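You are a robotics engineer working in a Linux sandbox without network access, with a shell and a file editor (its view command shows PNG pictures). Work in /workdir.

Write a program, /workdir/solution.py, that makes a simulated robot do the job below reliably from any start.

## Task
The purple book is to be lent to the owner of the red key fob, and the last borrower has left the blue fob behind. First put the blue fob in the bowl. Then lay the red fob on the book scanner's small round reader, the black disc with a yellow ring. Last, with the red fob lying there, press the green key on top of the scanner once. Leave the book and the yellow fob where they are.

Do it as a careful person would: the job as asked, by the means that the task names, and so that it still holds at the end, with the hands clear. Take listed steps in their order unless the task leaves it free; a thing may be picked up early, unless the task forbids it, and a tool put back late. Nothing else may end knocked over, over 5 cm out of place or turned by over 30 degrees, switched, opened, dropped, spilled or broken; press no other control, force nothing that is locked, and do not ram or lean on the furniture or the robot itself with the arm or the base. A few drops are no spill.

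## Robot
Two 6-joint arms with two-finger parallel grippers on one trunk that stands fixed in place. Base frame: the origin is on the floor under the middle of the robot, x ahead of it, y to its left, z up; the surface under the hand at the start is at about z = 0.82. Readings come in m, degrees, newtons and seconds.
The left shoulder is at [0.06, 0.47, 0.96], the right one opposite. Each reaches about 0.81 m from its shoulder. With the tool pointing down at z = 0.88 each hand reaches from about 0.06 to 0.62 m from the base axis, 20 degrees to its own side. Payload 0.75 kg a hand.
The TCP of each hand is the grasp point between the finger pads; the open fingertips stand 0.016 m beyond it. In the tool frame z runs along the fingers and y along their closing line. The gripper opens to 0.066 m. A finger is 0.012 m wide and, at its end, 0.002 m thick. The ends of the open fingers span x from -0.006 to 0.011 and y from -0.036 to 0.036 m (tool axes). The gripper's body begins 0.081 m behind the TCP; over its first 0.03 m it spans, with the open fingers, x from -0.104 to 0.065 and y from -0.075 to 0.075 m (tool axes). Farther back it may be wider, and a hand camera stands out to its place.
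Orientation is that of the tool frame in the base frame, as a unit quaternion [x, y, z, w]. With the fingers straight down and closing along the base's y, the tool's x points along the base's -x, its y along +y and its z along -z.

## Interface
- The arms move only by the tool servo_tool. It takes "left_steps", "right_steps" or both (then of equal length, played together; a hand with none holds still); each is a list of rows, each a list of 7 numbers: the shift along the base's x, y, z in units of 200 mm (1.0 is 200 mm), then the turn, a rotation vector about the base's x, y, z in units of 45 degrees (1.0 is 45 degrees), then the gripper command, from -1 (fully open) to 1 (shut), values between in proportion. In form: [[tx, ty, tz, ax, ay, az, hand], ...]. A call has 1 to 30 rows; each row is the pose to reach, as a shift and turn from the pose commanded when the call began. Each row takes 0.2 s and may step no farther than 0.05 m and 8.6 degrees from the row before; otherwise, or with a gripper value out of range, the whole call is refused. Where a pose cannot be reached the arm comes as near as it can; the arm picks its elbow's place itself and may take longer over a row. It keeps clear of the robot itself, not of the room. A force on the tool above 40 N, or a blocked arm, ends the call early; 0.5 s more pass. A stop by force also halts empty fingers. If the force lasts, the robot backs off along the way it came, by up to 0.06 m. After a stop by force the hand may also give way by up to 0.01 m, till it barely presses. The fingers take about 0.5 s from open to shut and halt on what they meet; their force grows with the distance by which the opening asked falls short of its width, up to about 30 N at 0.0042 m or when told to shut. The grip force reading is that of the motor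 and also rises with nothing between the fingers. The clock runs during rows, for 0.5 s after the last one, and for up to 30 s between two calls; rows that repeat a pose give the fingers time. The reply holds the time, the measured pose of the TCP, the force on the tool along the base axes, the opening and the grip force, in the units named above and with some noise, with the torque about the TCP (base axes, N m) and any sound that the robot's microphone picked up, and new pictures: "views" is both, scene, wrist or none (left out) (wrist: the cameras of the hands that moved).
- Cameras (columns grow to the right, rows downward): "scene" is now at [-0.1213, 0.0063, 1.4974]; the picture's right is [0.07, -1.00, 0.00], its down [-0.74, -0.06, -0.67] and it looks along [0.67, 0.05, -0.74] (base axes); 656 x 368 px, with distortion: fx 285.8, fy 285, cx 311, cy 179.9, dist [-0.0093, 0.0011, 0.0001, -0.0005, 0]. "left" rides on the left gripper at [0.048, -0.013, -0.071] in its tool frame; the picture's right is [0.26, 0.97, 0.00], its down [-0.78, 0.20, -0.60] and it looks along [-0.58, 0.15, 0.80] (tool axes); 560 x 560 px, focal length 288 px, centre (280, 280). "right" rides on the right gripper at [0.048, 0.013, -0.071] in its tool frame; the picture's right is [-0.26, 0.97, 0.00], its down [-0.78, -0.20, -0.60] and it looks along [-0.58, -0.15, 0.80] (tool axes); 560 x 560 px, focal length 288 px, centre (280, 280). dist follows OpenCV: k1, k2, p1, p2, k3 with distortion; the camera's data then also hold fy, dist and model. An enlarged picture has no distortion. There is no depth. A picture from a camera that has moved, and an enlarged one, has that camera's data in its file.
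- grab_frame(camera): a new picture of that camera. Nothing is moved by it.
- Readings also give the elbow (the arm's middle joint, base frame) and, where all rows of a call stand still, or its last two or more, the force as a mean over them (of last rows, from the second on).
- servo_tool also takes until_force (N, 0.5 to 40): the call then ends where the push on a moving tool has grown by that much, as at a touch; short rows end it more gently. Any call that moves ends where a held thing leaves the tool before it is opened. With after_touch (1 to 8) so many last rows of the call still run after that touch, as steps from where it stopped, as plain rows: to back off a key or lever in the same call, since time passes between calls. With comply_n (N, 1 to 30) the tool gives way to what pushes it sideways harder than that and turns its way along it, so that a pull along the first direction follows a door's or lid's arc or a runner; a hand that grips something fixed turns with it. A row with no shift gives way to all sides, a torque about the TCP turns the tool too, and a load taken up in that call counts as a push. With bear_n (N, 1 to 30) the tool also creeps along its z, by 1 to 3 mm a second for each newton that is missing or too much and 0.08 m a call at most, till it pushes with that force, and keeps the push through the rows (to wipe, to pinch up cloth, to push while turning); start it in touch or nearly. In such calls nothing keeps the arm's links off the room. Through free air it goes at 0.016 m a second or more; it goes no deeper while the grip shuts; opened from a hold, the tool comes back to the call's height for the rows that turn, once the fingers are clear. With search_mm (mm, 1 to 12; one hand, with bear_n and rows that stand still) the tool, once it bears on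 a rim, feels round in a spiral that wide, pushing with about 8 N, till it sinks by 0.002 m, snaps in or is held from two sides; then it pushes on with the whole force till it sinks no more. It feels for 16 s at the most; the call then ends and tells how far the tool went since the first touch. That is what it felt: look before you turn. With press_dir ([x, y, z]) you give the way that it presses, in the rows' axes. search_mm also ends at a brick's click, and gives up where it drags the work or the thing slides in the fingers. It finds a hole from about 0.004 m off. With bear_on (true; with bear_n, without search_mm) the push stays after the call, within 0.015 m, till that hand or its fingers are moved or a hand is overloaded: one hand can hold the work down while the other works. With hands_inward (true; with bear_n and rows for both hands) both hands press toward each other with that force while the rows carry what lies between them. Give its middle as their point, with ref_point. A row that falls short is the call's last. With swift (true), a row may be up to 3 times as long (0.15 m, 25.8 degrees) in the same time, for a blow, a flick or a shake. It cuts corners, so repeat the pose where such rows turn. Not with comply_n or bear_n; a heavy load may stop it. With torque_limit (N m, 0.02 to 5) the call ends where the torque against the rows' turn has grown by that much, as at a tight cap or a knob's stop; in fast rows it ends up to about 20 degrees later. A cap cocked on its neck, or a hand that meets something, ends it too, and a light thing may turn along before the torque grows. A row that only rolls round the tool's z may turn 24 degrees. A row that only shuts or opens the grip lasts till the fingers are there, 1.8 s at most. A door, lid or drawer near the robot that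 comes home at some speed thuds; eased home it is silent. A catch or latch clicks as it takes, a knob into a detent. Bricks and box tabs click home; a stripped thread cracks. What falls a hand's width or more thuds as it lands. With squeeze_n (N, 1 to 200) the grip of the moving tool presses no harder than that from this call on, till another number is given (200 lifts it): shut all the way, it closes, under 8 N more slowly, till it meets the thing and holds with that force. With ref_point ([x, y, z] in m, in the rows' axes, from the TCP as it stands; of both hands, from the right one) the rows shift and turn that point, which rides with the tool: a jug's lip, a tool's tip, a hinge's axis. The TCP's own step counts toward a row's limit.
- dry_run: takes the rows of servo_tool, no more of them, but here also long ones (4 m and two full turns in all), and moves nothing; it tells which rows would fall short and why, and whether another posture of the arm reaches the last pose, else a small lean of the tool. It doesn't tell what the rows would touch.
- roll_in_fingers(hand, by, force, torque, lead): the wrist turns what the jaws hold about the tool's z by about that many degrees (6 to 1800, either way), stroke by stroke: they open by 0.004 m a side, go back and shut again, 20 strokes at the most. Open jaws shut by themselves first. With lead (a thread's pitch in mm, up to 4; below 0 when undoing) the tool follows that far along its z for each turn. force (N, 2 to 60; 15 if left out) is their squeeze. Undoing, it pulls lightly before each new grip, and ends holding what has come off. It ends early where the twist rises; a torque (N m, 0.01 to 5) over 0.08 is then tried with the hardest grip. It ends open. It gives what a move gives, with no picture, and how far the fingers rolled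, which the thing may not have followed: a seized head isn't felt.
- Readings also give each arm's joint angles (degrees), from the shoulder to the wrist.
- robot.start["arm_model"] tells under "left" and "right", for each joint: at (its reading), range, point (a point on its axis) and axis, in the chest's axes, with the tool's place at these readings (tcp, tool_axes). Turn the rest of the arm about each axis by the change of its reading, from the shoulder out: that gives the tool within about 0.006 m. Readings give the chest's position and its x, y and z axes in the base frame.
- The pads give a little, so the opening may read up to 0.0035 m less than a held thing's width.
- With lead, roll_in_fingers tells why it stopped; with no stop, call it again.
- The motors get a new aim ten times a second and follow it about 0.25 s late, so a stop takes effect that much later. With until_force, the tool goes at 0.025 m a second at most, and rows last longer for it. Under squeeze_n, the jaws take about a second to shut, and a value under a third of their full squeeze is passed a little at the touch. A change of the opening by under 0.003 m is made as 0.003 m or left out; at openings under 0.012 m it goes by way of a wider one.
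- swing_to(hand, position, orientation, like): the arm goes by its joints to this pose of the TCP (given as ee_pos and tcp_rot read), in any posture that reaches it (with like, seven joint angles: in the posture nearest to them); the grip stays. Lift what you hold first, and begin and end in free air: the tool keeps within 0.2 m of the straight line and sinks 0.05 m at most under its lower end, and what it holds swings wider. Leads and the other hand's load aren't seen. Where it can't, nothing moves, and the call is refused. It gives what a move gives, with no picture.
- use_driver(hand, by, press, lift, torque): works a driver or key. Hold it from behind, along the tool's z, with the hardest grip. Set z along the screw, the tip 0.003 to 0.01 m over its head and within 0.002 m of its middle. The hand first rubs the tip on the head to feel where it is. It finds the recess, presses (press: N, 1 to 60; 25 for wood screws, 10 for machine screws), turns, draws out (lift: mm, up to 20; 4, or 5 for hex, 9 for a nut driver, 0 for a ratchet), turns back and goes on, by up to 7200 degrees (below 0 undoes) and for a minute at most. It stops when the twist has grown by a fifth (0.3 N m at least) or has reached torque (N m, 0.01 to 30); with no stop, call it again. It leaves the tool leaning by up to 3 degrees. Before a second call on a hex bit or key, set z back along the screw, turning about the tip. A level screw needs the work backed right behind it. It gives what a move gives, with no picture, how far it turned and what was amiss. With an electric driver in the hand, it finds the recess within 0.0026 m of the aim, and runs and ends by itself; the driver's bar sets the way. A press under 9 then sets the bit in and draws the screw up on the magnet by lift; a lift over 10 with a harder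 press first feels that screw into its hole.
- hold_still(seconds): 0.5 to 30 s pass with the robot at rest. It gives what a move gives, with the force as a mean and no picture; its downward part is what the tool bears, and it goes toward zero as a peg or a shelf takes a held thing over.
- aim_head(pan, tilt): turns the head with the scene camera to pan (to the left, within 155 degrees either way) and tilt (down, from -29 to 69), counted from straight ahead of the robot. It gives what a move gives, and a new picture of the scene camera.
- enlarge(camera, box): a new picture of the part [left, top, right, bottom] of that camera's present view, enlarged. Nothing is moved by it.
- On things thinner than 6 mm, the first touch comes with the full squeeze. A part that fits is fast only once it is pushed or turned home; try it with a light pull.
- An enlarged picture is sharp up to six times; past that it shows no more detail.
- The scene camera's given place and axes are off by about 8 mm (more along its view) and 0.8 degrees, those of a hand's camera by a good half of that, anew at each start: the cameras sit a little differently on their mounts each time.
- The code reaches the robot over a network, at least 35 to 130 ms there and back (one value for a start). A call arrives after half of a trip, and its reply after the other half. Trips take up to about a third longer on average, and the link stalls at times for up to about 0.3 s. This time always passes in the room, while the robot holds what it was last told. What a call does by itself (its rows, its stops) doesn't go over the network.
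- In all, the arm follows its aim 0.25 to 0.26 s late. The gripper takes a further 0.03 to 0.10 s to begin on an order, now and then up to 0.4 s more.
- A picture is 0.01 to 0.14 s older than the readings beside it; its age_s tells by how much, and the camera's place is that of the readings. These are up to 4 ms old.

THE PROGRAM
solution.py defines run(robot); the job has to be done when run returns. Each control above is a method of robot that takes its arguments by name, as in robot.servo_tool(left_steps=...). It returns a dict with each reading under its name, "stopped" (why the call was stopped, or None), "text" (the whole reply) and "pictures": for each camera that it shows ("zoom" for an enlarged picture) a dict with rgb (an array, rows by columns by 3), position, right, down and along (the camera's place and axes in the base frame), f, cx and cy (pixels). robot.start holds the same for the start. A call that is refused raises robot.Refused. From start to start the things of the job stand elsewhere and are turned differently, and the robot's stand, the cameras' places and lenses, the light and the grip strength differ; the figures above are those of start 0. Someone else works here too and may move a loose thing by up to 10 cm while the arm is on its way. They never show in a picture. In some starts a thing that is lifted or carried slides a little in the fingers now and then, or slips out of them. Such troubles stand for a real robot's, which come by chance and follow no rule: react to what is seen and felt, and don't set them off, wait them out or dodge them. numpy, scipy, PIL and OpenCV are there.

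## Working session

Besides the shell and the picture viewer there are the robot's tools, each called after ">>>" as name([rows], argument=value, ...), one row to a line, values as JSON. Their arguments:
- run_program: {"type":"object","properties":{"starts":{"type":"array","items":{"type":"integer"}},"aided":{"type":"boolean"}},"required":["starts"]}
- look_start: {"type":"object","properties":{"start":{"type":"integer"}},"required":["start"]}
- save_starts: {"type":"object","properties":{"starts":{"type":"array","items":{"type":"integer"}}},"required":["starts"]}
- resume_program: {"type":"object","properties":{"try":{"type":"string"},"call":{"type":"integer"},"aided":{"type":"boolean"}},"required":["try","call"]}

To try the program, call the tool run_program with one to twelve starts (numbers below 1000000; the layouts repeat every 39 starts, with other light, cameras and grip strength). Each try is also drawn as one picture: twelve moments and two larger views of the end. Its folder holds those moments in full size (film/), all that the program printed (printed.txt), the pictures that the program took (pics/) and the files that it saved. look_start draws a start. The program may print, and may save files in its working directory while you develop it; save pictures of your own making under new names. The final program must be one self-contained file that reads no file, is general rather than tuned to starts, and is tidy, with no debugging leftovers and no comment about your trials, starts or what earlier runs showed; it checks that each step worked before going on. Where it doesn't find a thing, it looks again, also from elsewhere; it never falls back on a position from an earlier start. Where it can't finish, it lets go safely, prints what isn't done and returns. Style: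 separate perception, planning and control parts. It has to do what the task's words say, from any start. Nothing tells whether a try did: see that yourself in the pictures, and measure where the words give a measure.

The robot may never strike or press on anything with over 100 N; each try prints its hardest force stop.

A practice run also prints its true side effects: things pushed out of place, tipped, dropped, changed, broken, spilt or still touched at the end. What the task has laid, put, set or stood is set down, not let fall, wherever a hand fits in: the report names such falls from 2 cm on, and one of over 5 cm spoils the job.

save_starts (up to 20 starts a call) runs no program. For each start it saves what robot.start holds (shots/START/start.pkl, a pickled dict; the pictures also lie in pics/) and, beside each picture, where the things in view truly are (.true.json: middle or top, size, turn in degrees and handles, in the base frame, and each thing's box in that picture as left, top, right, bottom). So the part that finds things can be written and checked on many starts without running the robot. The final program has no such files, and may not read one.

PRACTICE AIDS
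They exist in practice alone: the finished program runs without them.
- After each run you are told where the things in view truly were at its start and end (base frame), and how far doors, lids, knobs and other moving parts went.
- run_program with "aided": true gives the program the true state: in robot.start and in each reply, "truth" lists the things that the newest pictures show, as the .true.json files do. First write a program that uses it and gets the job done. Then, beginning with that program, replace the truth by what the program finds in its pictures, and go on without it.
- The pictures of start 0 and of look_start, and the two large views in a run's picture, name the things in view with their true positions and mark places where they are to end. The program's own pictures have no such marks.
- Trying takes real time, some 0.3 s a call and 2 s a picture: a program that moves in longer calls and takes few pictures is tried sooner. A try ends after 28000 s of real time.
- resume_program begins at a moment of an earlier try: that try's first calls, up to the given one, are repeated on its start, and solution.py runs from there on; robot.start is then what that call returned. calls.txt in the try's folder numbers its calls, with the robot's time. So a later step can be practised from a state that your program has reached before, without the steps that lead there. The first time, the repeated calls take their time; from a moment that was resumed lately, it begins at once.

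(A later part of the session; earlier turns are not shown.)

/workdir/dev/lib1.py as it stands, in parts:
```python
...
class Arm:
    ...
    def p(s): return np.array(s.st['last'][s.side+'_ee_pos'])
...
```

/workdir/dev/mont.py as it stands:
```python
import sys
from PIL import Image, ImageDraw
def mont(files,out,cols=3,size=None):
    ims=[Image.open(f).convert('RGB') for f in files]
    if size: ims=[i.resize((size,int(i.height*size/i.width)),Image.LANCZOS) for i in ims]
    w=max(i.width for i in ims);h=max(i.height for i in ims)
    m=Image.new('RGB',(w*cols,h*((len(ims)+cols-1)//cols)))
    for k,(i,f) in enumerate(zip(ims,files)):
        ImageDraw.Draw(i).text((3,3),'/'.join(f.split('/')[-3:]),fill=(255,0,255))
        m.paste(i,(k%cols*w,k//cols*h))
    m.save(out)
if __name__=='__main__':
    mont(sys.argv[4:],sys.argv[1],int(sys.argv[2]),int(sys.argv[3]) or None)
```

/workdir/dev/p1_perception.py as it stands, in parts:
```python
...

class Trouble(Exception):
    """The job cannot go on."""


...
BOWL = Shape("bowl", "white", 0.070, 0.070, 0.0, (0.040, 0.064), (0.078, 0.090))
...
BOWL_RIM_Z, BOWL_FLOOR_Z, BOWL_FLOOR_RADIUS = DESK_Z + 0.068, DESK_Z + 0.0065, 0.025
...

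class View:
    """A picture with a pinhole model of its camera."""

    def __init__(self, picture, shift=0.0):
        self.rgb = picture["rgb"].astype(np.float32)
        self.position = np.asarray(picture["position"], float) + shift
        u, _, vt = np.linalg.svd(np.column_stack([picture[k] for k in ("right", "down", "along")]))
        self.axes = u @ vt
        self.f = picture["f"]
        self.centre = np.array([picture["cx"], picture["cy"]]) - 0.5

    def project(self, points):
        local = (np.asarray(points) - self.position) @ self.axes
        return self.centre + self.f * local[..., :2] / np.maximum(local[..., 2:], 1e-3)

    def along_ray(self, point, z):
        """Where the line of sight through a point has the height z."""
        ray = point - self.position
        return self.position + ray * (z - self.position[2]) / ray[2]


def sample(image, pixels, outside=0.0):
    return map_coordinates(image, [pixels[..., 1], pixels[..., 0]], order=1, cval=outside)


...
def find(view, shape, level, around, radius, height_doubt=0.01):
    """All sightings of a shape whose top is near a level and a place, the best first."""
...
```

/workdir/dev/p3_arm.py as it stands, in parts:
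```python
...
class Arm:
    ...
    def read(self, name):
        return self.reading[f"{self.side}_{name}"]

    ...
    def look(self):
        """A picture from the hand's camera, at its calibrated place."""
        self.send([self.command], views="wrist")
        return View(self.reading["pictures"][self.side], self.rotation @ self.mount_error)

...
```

View /tmp/m.png

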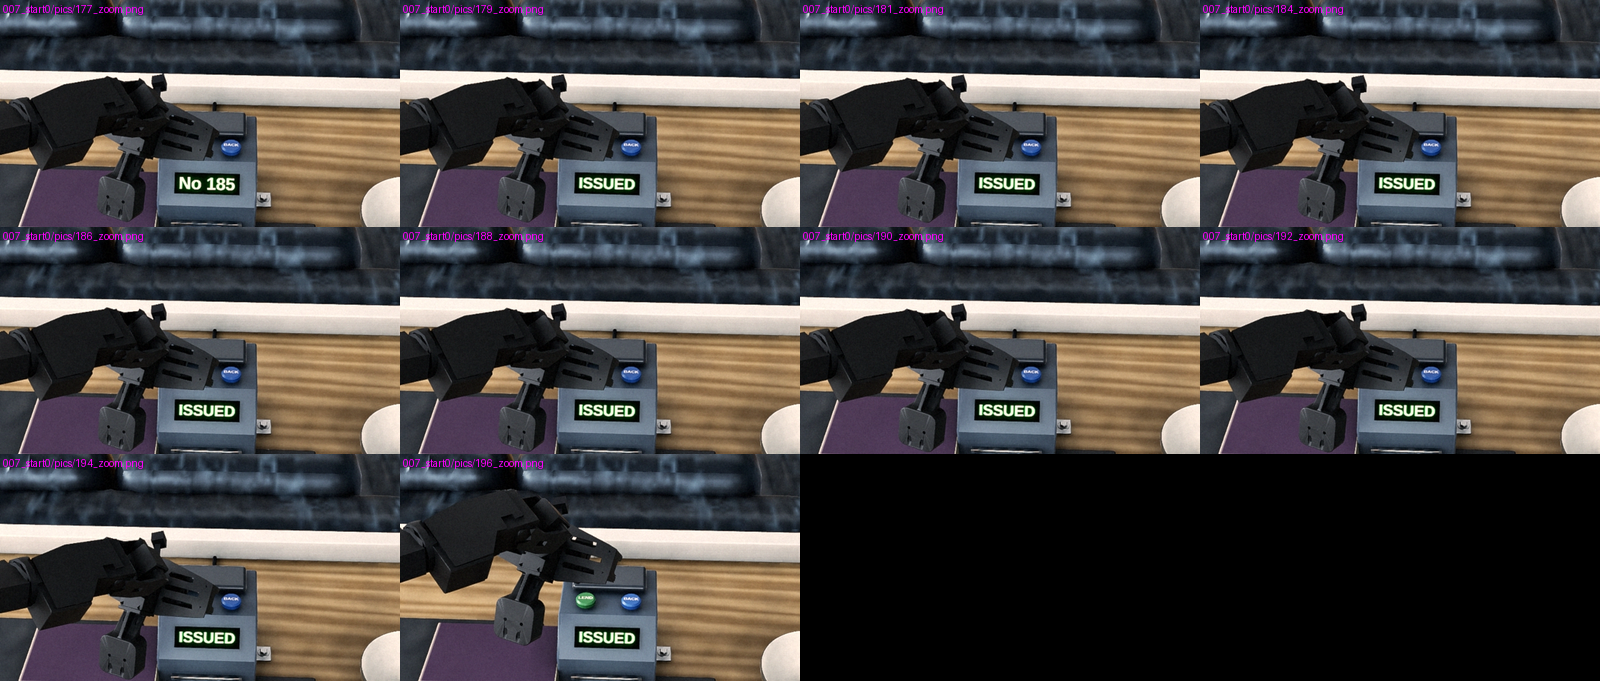

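```bash
cd /workdir; cat dev/lib0.py dev/lib1.py | head -80; ls shots/3 shots/3/pics; python3 - <<'EOF'
import pickle,numpy as np,cv2
from PIL import Image
ims=[]
for s in range(24):
    d=pickle.load(open(f'shots/{s}/start.pkl','rb'));p=d['pictures']['scene']
    A=np.column_stack([p[k] for k in('right','down','along')]);l=(np.array([0.47,-0.12,0.83])-p['position'])@A
    c=np.array([p['cx'],p['cy']])+p['f']*l[:2]/l[2];w=int(p['f']*0.42);h=int(p['f']*0.26)
    im=Image.fromarray(p['rgb']).crop((int(c[0]-w),int(c[1]-h),int(c[0]+w),int(c[1]+h))).resize((420,260),Image.LANCZOS);ims.append(np.array(im))
m=np.vstack([np.hstack(ims[i*4:i*4+4]) for i in range(6)]);Image.fromarray(m).save('/tmp/m.png')
EOF
```

```text
import numpy as np, pickle
from scipy.spatial.transform import Rotation as Rot
DOWN=Rot.from_quat([0,1,0,0])
LOG=[]
class Arm:
    def __init__(s,robot,side,st):
        s.r=robot;s.side=side;s.st=st;s.g=-1.0
    @property
    def p(s): return np.array(s.st['last'][s.side+'_ee_pos'])
    @property
    def R(s): return Rot.from_quat(s.st['last'][s.side+'_tcp_rot'])
    def step(s,d,rv=np.zeros(3),g=None,v=0.03,views=None,hold=0,**kw):
        if g is not None: s.g=g
        n=int(max(1,np.ceil(np.linalg.norm(d)/v),np.ceil(np.degrees(np.linalg.norm(rv))/7)))
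        rows=[list(map(float,np.r_[np.array(d)*k/n/0.2,np.degrees(rv)*k/n/45,s.g])) for k in range(1,n+1)]
        rows+=[rows[-1]]*hold
        if views: kw['views']=views
        r=s.r.servo_tool(**{s.side+'_steps':rows},**kw)
        s.st['last']=r; LOG.append(r)
        print(s.side,'t',r['clock'],'d',np.round(d,4),'p',r[s.side+'_ee_pos'],'rv',np.round(np.degrees((s.R*DOWN.inv()).as_rotvec()),1),'F',r[s.side+'_contact_force'],'w',r[s.side+'_width'],r[s.side+'_finger_force'],r['stopped'])
        return r
    def go(s,p,R=None,**kw):
        rv=np.zeros(3) if R is None else (R*s.R.inv()).as_rotvec()
        return s.step(np.array(p)-s.p,rv,**kw)
def yaw(a): return Rot.from_euler('z',a,degrees=True)*DOWN
def dump(): pickle.dump(LOG,open('log.pkl','wb'))
import numpy as np, pickle
from scipy.spatial.transform import Rotation as Rot
LOG=[]
L1,L2,L3,BEND=0.3059,0.300,0.1998,11.23
SH={'left':np.array([0.06,0.47,0.96]),'right':np.array([0.06,-0.47,0.96])}
SG={'left':-1,'right':1}
def Rz(a): return Rot.from_euler('z',a,degrees=True).as_matrix()
def Ry(a): return Rot.from_euler('y',a,degrees=True).as_matrix()
def fk(side,q):
    s=SG[side];A=Rz(s*q[0]);F=A@Ry(q[1]+q[2]);R=F@Rz(s*q[3])@Ry(q[4])@Rz(s*q[5])
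    return SH[side]+L1*(A@Ry(q[1]+BEND))[:,2]+L2*F[:,2]+L3*R[:,2],R
def ik(side,p,R):
    s=SG[side];w=p-L3*R[:,2]-SH[side];d=np.linalg.norm(w)
    if d>=L1+L2: return None
    az=np.degrees(np.arctan2(w[1],w[0]));b=np.arccos((d*d-L1*L1-L2*L2)/(2*L1*L2))
    up=np.degrees(np.arctan2(np.hypot(w[0],w[1]),w[2])-np.arctan2(L2*np.sin(b),L1+L2*np.cos(b)))
    q2=up-BEND;q3=np.degrees(b)+BEND
    W=(Rz(az)@Ry(q2+q3)).T@R
    a,bb,c=Rot.from_matrix(W).as_euler('ZYZ',degrees=True)
    return np.array([s*az,q2,q3,s*a,bb,s*c])
def lean(psi,th,flip=True): return Rz(psi)@Ry(180-th)@Rz(180 if flip else 0)
class Arm:
    def __init__(s,robot,side,st):
        s.r=robot;s.side=side;s.st=st;s.g=-1.0;s.cp=s.p;s.cR=s.R
    @property
    def p(s): return np.array(s.st['last'][s.side+'_ee_pos'])
    @property
    def R(s): return Rot.from_quat(s.st['last'][s.side+'_tcp_rot']).as_matrix()
    @property
    def q(s): return np.delete(s.st['last'][s.side+'_joint angles'],2)
    def play(s,poses,hold=0,views=None,tag='',**kw):
        poses=list(poses)+[poses[-1]]*hold
        for i in range(0,len(poses),18):
            ch=poses[i:i+18]
            rows=[list(map(float,np.r_[(p-s.cp)/0.2,Rot.from_matrix(R@s.cR.T).as_rotvec(degrees=True)/45,s.g])) for p,R in ch]
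            k=dict(kw)
            if views and i+18>=len(poses): k['views']=views
            r=s.r.servo_tool(**{s.side+'_steps':rows},**k)
            s.cp,s.cR=ch[-1];s.st['last']=r
            qc=ik(s.side,s.cp,s.cR)
            r['cmd']=(s.side,s.cp,s.cR,qc,tag);LOG.append(r)
            print(len(LOG),tag,s.side[0],r['clock'],'p',r[s.side+'_ee_pos'],'e',np.round((s.p-s.cp)*1e3,1),'dq',np.round(s.q-qc,1),'F',r[s.side+'_contact_force'],'w',r[s.side+'_width'],r[s.side+'_finger_force'],r['stopped'] or '',[l for l in r['text'].split('\n') if not l.startswith(('left_','right_','chest','head','clock')) and 'joints allow' not in l])
        return r
    def line(s,p,R=None,v=0.03,g=None,**kw):
        if g is not None: s.g=g
        p=np.array(p,float);R=s.cR if R is None else R
        rv=Rot.from_matrix(R@s.cR.T).as_rotvec()
        n=int(max(1,np.ceil(np.linalg.norm(p-s.cp)/v),np.ceil(np.degrees(np.linalg.norm(rv))/7)))
        return s.play([(s.cp+(p-s.cp)*k/n,Rot.from_rotvec(rv*k/n).as_matrix()@s.cR) for k in range(1,n+1)],**kw)
    def by(s,d,**kw): return s.line(s.cp+np.array(d),**kw)
    def joint(s,p,R,g=None,**kw):
        if g is not None: s.g=g
        q0=ik(s.side,s.cp,s.cR);q1=ik(s.side,np.array(p,float),R)
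        for n in range(1,200):
shots/3:
pics
start.pkl

shots/3/pics:
000_left.json
000_left.png
000_left.true.json
000_right.json
000_right.png
000_right.true.json
000_scene.json
000_scene.png
000_scene.true.json
```

View /tmp/m.png

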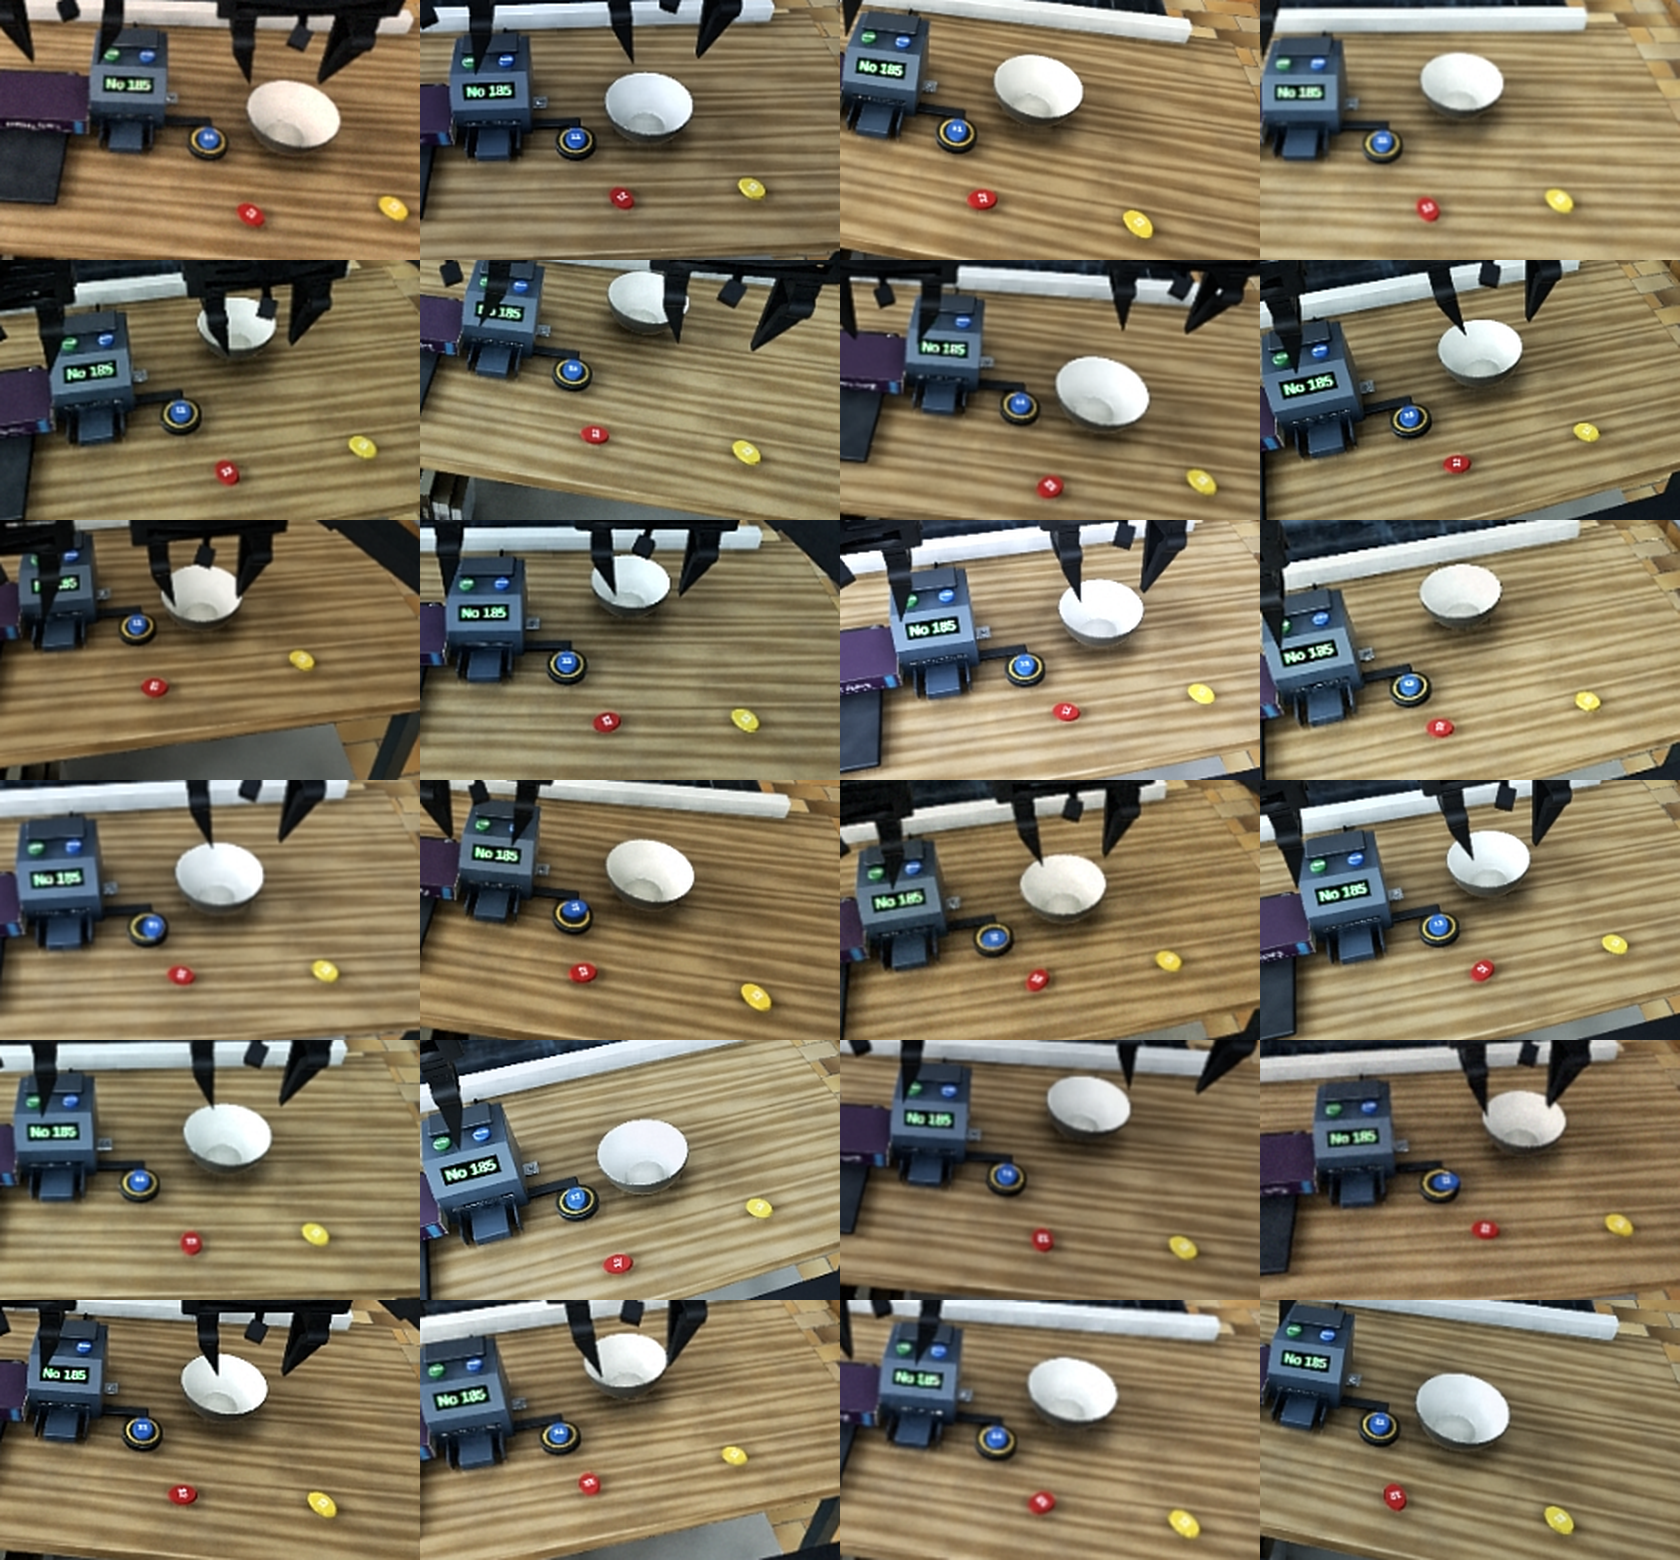

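```bash
cd /workdir; cat > /tmp/c.py <<'EOF'
import pickle,numpy as np,cv2,json
exec(open('dev/p1_perception.py').read())
np.set_printoptions(precision=2,suppress=True,linewidth=200)
print(json.load(open('shots/3/pics/000_scene.true.json')))
for s in range(26):
    d=pickle.load(open(f'shots/{s}/start.pkl','rb'));out=[]
    T=json.load(open(f'shots/{s}/pics/000_scene.true.json'));T=T['things'] if isinstance(T,dict) else T
    bowl=np.array([t for t in T if 'bowl' in t['name']][0]['centre'])
    for cam in('scene','right'):
        v=View(d['pictures'][cam]);rgb=v.rgb
        g=np.stack(np.meshgrid(np.linspace(.25,.65,60),np.linspace(-.45,.1,60),[0.82]),-1).reshape(-1,3);px=v.project(g)
        c=np.stack([sample(rgb[...,i],px) for i in range(3)],1)
        w=c[(c[:,0]>c[:,1])&(c[:,1]>c[:,2])&(c[:,0]>40)&(c[:,2]<0.75*c[:,0])]
        wm=np.median(w,0) if len(w) else np.ones(3)
        t=np.linspace(0,6.28,60);g=np.vstack([np.column_stack([bowl[0]+r*np.cos(t),bowl[1]+r*np.sin(t),0*t+0.888]) for r in(.03,.04,.05)]);px=v.project(g)
        c=np.stack([sample(rgb[...,i],px) for i in range(3)],1);c=c[c.min(1)>60];bm=np.median(c,0) if len(c) else np.ones(3)
        out.append(f"{cam} wood {wm[0]:4.0f} {wm[1:]/wm[0]} n={len(w):4d} bowl {bm[0]:4.0f} {bm[1:]/bm[0]} rel {bm/wm/(bm/wm)[0]} {bm[0]/wm[0]:.2f}")
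    print(s,*out)
EOF
python3 /tmp/c.py
```

```text
{'time_s': 0.0, 'things': [{'name': 'library fob', 'centre': [0.44, 0.04, 0.839], 'size': [0.034, 0.046, 0.009], 'yaw': -90.0, 'tilt': 0, 'foot_top_z': [0.835, 0.844], 'box': [295, 212, 307, 223]}, {'name': 'cereal bowl', 'centre': [0.542, -0.101, 0.854], 'size': [0.15, 0.148, 0.068], 'yaw': 73.0, 'tilt': 0, 'foot_top_z': [0.82, 0.888], 'box': [321, 169, 367, 206]}, {'name': 'library fob', 'centre': [0.316, -0.033, 0.824], 'size': [0.034, 0.046, 0.009], 'yaw': -68.0, 'tilt': 0, 'foot_top_z': [0.82, 0.829], 'box': [320, 248, 333, 262]}, {'name': 'book scanner fob reader', 'top': [0.44, 0.04, 0.835], 'size': [0.066, 0.066], 'yaw': -90.0}, {'name': 'book scanner lend key', 'centre': [0.533, 0.21, 0.936], 'handles': [[0.533, 0.21, 0.94]], 'moves': 'slides', 'axis': [0.0, 0.0, -1.0], 'now': -0.0, 'shut_open': [0.0, 0.004], 'box': [243, 172, 251, 178]}, {'name': 'book scanner return key', 'centre': [0.533, 0.15, 0.936], 'handles': [[0.533, 0.15, 0.94]], 'moves': 'slides', 'axis': [0.0, 0.0, -1.0], 'now': -0.0, 'shut_open': [0.0, 0.004], 'box': [262, 171, 270, 178]}, {'name': 'book', 'centre': [0.498, 0.335, 0.851], 'size': [0.032, 0.115, 0.18], 'yaw': 90.0, 'tilt': 90, 'foot_top_z': [0.835, 0.867], 'box': [176, 187, 238, 219]}, {'name': 'library fob', 'centre': [0.33, -0.24, 0.824], 'size': [0.034, 0.046, 0.009], 'yaw': -50.0, 'tilt': 0, 'foot_top_z': [0.82, 0.829], 'box': [390, 243, 406, 256]}]}
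0 scene wood  143 [0.77 0.51] n=2631 bowl  243 [0.94 0.88] rel [1.   1.22 1.73] 1.69 right wood  167 [0.86 0.62] n=2378 bowl  253 [1.01 1.01] rel [1.   1.17 1.63] 1.51
1 scene wood  118 [0.87 0.63] n=2865 bowl  190 [1.08 1.13] rel [1.   1.24 1.78] 1.61 right wood  137 [0.89 0.65] n=2434 bowl  205 [1.08 1.12] rel [1.   1.22 1.71] 1.50
2 scene wood  151 [0.82 0.56] n=3163 bowl  241 [1.01 0.99] rel [1.   1.23 1.77] 1.60 right wood  157 [0.89 0.65] n=1446 bowl    1 [1. 1.] rel [1.   1.13 1.54] 0.01
3 scene wood  160 [0.87 0.62] n=3190 bowl  242 [1.03 1.02] rel [1.   1.18 1.64] 1.51 right wood  154 [0.91 0.69] n=1143 bowl    1 [1. 1.] rel [1.   1.1  1.46] 0.01
4 scene wood  128 [0.88 0.59] n=2861 bowl  219 [1.05 1.03] rel [1.   1.2  1.77] 1.71 right wood  150 [0.84 0.58] n=2599 bowl  213 [1.02 1.  ] rel [1.   1.21 1.73] 1.43
5 scene wood  144 [0.9  0.65] n=3146 bowl  212 [1.07 1.07] rel [1.   1.18 1.66] 1.47 right wood  152 [0.91 0.65] n=2750 bowl  215 [1.05 1.06] rel [1.   1.16 1.62] 1.42
6 scene wood  136 [0.85 0.59] n=2750 bowl  228 [1.03 1.04] rel [1.   1.22 1.75] 1.67 right wood  149 [0.86 0.61] n=2534 bowl  229 [1.04 1.04] rel [1.   1.21 1.71] 1.53
7 scene wood  137 [0.88 0.61] n=2984 bowl  226 [1.05 1.05] rel [1.   1.19 1.71] 1.65 right wood  133 [0.9  0.64] n=2530 bowl  216 [1.08 1.09] rel [1.   1.2  1.71] 1.63
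8 scene wood  124 [0.81 0.52] n=2755 bowl  219 [1.01 0.98] rel [1.   1.25 1.88] 1.76 right wood  121 [0.88 0.59] n=2259 bowl  167 [1.09 1.07] rel [1.   1.24 1.8 ] 1.37
9 scene wood  125 [0.91 0.66] n=3051 bowl  215 [1.09 1.11] rel [1.   1.2  1.68] 1.73 right wood  125 [0.89 0.65] n=2714 bowl  203 [1.06 1.08] rel [1.   1.19 1.67] 1.62
10 scene wood  175 [0.88 0.68] n=2067 bowl  252 [1.01 1.01] rel [1.   1.15 1.49] 1.44 right wood  194 [0.88 0.66] n=1874 bowl  229 [1.05 1.05] rel [1.   1.19 1.59] 1.18
11 scene wood  171 [0.89 0.64] n=3107 bowl  239 [1.02 1.01] rel [1.   1.15 1.57] 1.40 right wood  166 [0.88 0.65] n=1539 bowl    1 [1. 1.] rel [1.   1.14 1.55] 0.01
12 scene wood  145 [0.86 0.62] n=2949 bowl  227 [1.04 1.06] rel [1.   1.21 1.71] 1.57 right wood  139 [0.86 0.6 ] n=2613 bowl  218 [1.04 1.03] rel [1.   1.21 1.7 ] 1.57
13 scene wood  131 [0.82 0.53] n=2988 bowl  222 [1.01 0.98] rel [1.   1.24 1.84] 1.69 right wood  117 [0.87 0.6 ] n=1379 bowl  108 [1.07 0.98] rel [1.   1.23 1.63] 0.93
14 scene wood  145 [0.82 0.53] n=2995 bowl  235 [0.99 0.95] rel [1.   1.21 1.78] 1.63 right wood  129 [0.86 0.59] n=2606 bowl  171 [1.05 1.04] rel [1.   1.22 1.76] 1.33
15 scene wood  156 [0.88 0.63] n=2779 bowl  234 [1.05 1.07] rel [1.   1.19 1.68] 1.50 right wood  164 [0.9  0.64] n=2241 bowl  226 [1.08 1.1 ] rel [1.   1.2  1.71] 1.38
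16 scene wood  141 [0.89 0.63] n=3002 bowl  237 [1.06 1.07] rel [1.   1.2  1.69] 1.68 right wood  143 [0.87 0.62] n=2580 bowl  216 [1.05 1.05] rel [1.   1.21 1.7 ] 1.51
17 scene wood  158 [0.91 0.67] n=2245 bowl  229 [1.05 1.08] rel [1.   1.16 1.61] 1.45 right wood  133 [0.9  0.67] n=1185 bowl  147 [1.05 1.03] rel [1.   1.17 1.55] 1.11
18 scene wood  122 [0.83 0.6 ] n=3040 bowl  218 [1.02 1.03] rel [1.   1.22 1.72] 1.79 right wood  142 [0.88 0.66] n=2545 bowl  200 [1.07 1.09] rel [1.   1.21 1.66] 1.41
19 scene wood  128 [0.81 0.56] n=2853 bowl  209 [0.99 0.97] rel [1.   1.23 1.73] 1.63 right wood  122 [0.84 0.62] n=2415 bowl  164 [1.02 1.04] rel [1.   1.22 1.67] 1.35
20 scene wood  135 [0.85 0.59] n=3065 bowl  232 [1.04 1.03] rel [1.   1.22 1.75] 1.72 right wood  140 [0.88 0.63] n=2516 bowl  214 [1.07 1.09] rel [1.   1.22 1.72] 1.53
21 scene wood  155 [0.86 0.61] n=3198 bowl  241 [1.02 1.01] rel [1.   1.19 1.66] 1.55 right wood  154 [0.88 0.63] n=2553 bowl  214 [1.07 1.08] rel [1.   1.22 1.7 ] 1.39
22 scene wood  142 [0.84 0.61] n=2916 bowl  227 [1.03 1.05] rel [1.   1.22 1.71] 1.59 right wood  141 [0.83 0.61] n=1518 bowl  137 [1.02 0.99] rel [1.   1.23 1.63] 0.97
23 scene wood  128 [0.88 0.64] n=3065 bowl  206 [1.06 1.09] rel [1.   1.2  1.71] 1.61 right wood  142 [0.89 0.66] n=1353 bowl    1 [1. 1.] rel [1.   1.12 1.52] 0.01
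24 scene wood  122 [0.87 0.63] n=3113 bowl  201 [1.06 1.1 ] rel [1.   1.22 1.76] 1.66 right wood  110 [0.86 0.62] n=1556 bowl    1 [1. 1.] rel [1.   1.16 1.62] 0.01
25 scene wood  147 [0.85 0.62] n=2921 bowl  234 [1.04 1.05] rel [1.   1.22 1.69] 1.59 right wood  155 [0.87 0.65] n=2483 bowl  224 [1.06 1.09] rel [1.   1.22 1.68] 1.44
```

```bash
cd /workdir; python3 dev/mont.py /tmp/m.png 4 420 runs/006_start0/pics/{015_right,019_zoom,024_right,040_right,044_right,052_right,058_right,069_right,082_zoom,096_right,101_right,108_right,113_right,119_right,094_right,061_right}.png
```

```text
(no output)
```

View /tmp/m.png

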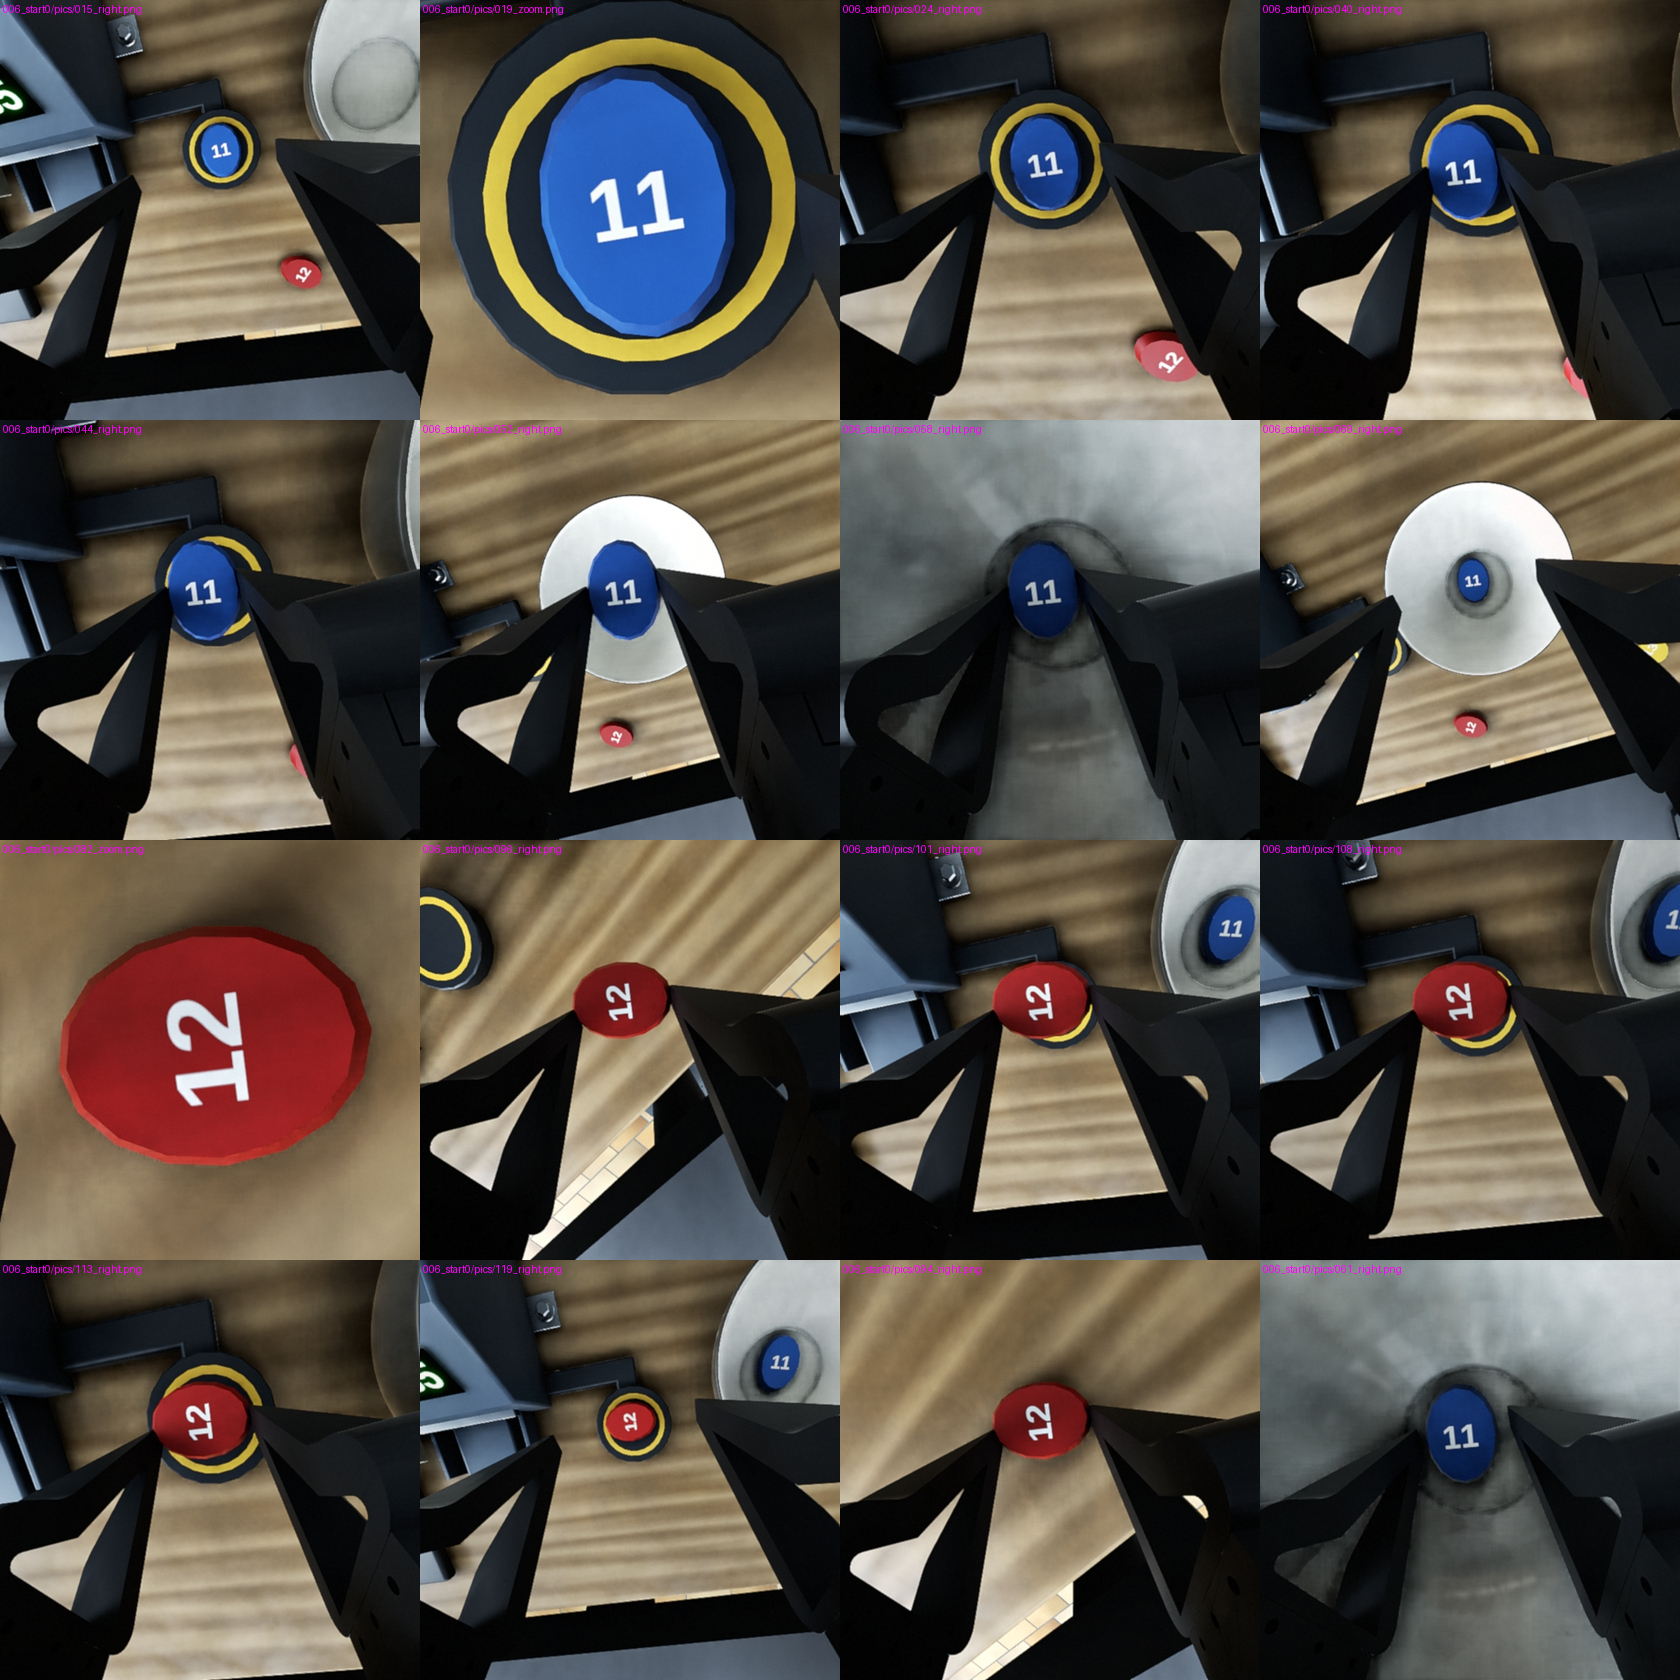

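```bash
cd /workdir/dev; cp -r /workdir/dev /tmp/dev_ctx1; python3 - <<'EOF'
s=open('p1_perception.py').read()
s=s.replace('''class Trouble(Exception):
    """The job cannot go on."""
''','''class Setback(Exception):
    """A step went wrong; it may be tried again after a new look."""
''')
s=s.replace('''class View:
    """A picture with a pinhole model of its camera."""

    def __init__(self, picture, shift=0.0):
        self.rgb = picture["rgb"].astype(np.float32)
''','''def balanced(rgb):
    """The picture without its colour cast, judged by the wood of the desk."""
    rgb = rgb.astype(np.float32)
    r, g, b = np.moveaxis(rgb + 1, -1, 0)
    wood = (r > 50) & (r < 245) & (g > 0.68 * r) & (g < r) & (b > 0.55 * g) & (b < 0.82 * g)
    if wood.mean() < 0.05:
        return rgb
    typical = np.median(rgb[wood], axis=0)
    gains = np.array([1.0, 0.84, 0.59]) * typical[0] / typical
    return rgb * (gains * np.clip(145 / typical[0], 0.8, 1.3)).astype(np.float32)


class View:
    """A picture with a pinhole model of its camera."""

    def __init__(self, picture, shift=0.0):
        self.rgb = balanced(picture["rgb"])
''')
open('p1_perception.py','w').write(s)
EOF
cat > /tmp/t.py <<'EOF'
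import pickle,numpy as np,cv2,json,time
exec(open('/workdir/dev/p1_perception.py').read())
np.set_printoptions(precision=1,suppress=True,linewidth=200)
for s in range(26):
    d=pickle.load(open(f'/workdir/shots/{s}/start.pkl','rb'));out=[]
    T=json.load(open(f'/workdir/shots/{s}/pics/000_scene.true.json'))['things']
    bowl=np.array([t for t in T if 'bowl' in t['name']][0]['centre']);bowl[2]=.888
    v=View(d['pictures']['scene']);t=time.time()
    r=find(v,BOWL,BOWL_RIM_Z,np.array([.47,-.1,0]),.42,1e-4)
    print(s,[((x.top-bowl)*1e3,round(x.support,2)) for x in r],round(time.time()-t,2))
EOF
python3 /tmp/t.py
```

```text
0 [] 0.22
1 [] 0.22
2 [(array([-9.5, -7.5,  0. ]), 0.46)] 0.21
3 [(array([-4. , -3.6,  0. ]), 0.51)] 0.21
4 [(array([-19. ,   1.2,   0. ]), 0.67)] 0.15
5 [(array([ 1.5, -3.4,  0. ]), 0.47)] 0.2
6 [(array([-14.5,  -1.7,   0. ]), 1.0)] 0.19
7 [(array([-8.5,  2.3,  0. ]), 0.74)] 0.2
8 [(array([-4.4, 18.6,  0. ]), 0.51)] 0.15
9 [(array([-7.5,  2.6,  0. ]), 0.67)] 0.14
10 [(array([ -8.7, -10.8,   0. ]), 0.49)] 0.15
11 [(array([-30.4,  11.8,   0. ]), 1.0)] 0.15
12 [] 0.22
13 [(array([  5. , -12.7,   0. ]), 0.56)] 0.15
14 [(array([-14.6,  -0.5,   0. ]), 0.93)] 0.17
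15 [] 0.2
16 [(array([ 2. , 13.2,  0. ]), 0.58)] 0.21
17 [] 0.14
18 [(array([ 2.1, 17.8,  0. ]), 0.53)] 0.19
19 [(array([ 2.5, -1.3,  0. ]), 0.49)] 0.19
20 [] 0.2
21 [(array([-7.6,  5. ,  0. ]), 0.58)] 0.13
22 [] 0.23
23 [] 0.2
24 [(array([-13. ,   3.1,   0. ]), 0.49)] 0.18
25 [(array([-13.1,  -5.1,   0. ]), 0.6)] 0.22
```

```bash
cat > /tmp/t.py <<'EOF'
import pickle,numpy as np,cv2,json,time
exec(open('/workdir/dev/p1_perception.py').read())
np.set_printoptions(precision=1,suppress=True,linewidth=200)
for s in range(26):
    d=pickle.load(open(f'/workdir/shots/{s}/start.pkl','rb'));out=[]
    T=json.load(open(f'/workdir/shots/{s}/pics/000_scene.true.json'))['things']
    B=[t for t in T if 'bowl' in t['name']][0];bowl=np.array(B['centre']);bowl[2]=.888
    for cam in ('scene','right'):
      v=View(d['pictures'][cam])
      r=find(v,BOWL,BOWL_RIM_Z,np.array([.47,-.1,0]),.42,1)
      out.append([((v.along_ray(x.top,.888)-bowl)*1e3,round(70*(v.position[2]-.888)/(v.position[2]-x.top[2]),1),round(x.support,2)) for x in r])
    print(s,B['size'],*out)
EOF
python3 /tmp/t.py
```

```text
0 [0.15, 0.148, 0.068] [(array([ 7.3, -4. ,  0. ]), np.float64(75.2), 1.0)] [(array([-38.9,  13.6,   0. ]), np.float64(68.9), 1.0)]
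1 [0.15, 0.148, 0.068] [(array([ 11.4, -13.6,   0. ]), np.float64(74.9), 1.0)] [(array([ 7.3, -4.2,  0. ]), np.float64(74.7), 1.0)]
2 [0.15, 0.148, 0.068] [(array([-6.7, -3.6,  0. ]), np.float64(74.7), 1.0)] []
3 [0.15, 0.148, 0.068] [(array([-0.2, -5.6,  0. ]), np.float64(74.0), 1.0)] []
4 [0.15, 0.148, 0.068] [(array([-16.4,  -0.3,   0. ]), np.float64(72.9), 0.72)] [(array([-23.1, -11.6,   0. ]), np.float64(70.1), 1.0)]
5 [0.15, 0.148, 0.068] [(array([ 4.7, -8.4,  0. ]), np.float64(75.4), 0.78)] [(array([ 8.1, 45.1,  0. ]), np.float64(76.4), 0.9)]
6 [0.15, 0.148, 0.068] [(array([-14. ,  -1.8,   0. ]), np.float64(71.5), 1.0)] [(array([-18.7,  -3.7,   0. ]), np.float64(73.3), 1.0)]
7 [0.15, 0.148, 0.068] [(array([-6.8,  3.6,  0. ]), np.float64(72.4), 0.99)] [(array([-27.5,   4.7,   0. ]), np.float64(70.7), 1.0)]
8 [0.15, 0.148, 0.068] [(array([-1.4, 17.3,  0. ]), np.float64(73.4), 0.78)] [(array([  5.3, -21.7,   0. ]), np.float64(76.3), 1.0)]
9 [0.15, 0.148, 0.068] [(array([-4.5,  3.8,  0. ]), np.float64(73.3), 0.9)] [(array([-2.4, 26.2,  0. ]), np.float64(73.9), 1.0)]
10 [0.15, 0.148, 0.068] [(array([-3.9, -9.4,  0. ]), np.float64(74.4), 0.97)] [(array([ 29.7, -22.1,   0. ]), np.float64(80.4), 0.82)]
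11 [0.15, 0.148, 0.068] [(array([-29.9,  11.8,   0. ]), np.float64(71.4), 1.0)] []
12 [0.15, 0.148, 0.068] [(array([2.3, 2. , 0. ]), np.float64(75.1), 1.0), (array([246.1, -86.9,   0. ]), np.float64(75.9), 0.47)] [(array([-8.6,  7.8,  0. ]), np.float64(73.5), 1.0)]
13 [0.15, 0.148, 0.068] [(array([ 4. , -9.3,  0. ]), np.float64(73.5), 1.0)] []
14 [0.15, 0.148, 0.068] [(array([-13.1,  -0.4,   0. ]), np.float64(72.5), 0.99)] [(array([ 15.1, -12.8,   0. ]), np.float64(76.6), 1.0)]
15 [0.15, 0.148, 0.068] [(array([4.2, 0.9, 0. ]), np.float64(74.7), 0.96)] [(array([ 8.4, -8.7,  0. ]), np.float64(76.4), 1.0)]
16 [0.15, 0.148, 0.068] [(array([ 3.4, 17. ,  0. ]), np.float64(74.2), 1.0)] [(array([-23.8,  -5.4,   0. ]), np.float64(70.4), 1.0)]
17 [0.15, 0.148, 0.068] [(array([-5., -9.,  0.]), np.float64(75.5), 0.99)] []
18 [0.15, 0.148, 0.068] [(array([ 6.2, 18.6,  0. ]), np.float64(74.0), 1.0), (array([ 159.8, -151.1,    0. ]), np.float64(62.9), 0.56)] [(array([12.2, 47.2,  0. ]), np.float64(76.2), 0.96)]
19 [0.15, 0.148, 0.068] [(array([ 6.8, -1.7,  0. ]), np.float64(74.3), 0.9)] [(array([ 18. , -16.3,   0. ]), np.float64(77.8), 1.0)]
20 [0.15, 0.148, 0.068] [(array([16.1,  8.5,  0. ]), np.float64(74.1), 0.94)] [(array([-20.8,  10.4,   0. ]), np.float64(70.0), 1.0)]
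21 [0.15, 0.148, 0.068] [(array([-4.8,  9.5,  0. ]), np.float64(74.7), 0.9)] [(array([  1.9, -22.6,   0. ]), np.float64(74.9), 1.0)]
22 [0.15, 0.148, 0.068] [(array([ -2.3, -17.2,   0. ]), np.float64(75.2), 1.0)] []
23 [0.15, 0.148, 0.068] [(array([ 4.7, -6.5,  0. ]), np.float64(75.0), 1.0)] []
24 [0.15, 0.148, 0.068] [(array([-9.7,  5. ,  0. ]), np.float64(73.8), 1.0)] []
25 [0.15, 0.148, 0.068] [(array([-11.2,  -6.9,   0. ]), np.float64(72.9), 1.0)] [(array([-2., -5.,  0.]), np.float64(74.6), 1.0)]
```

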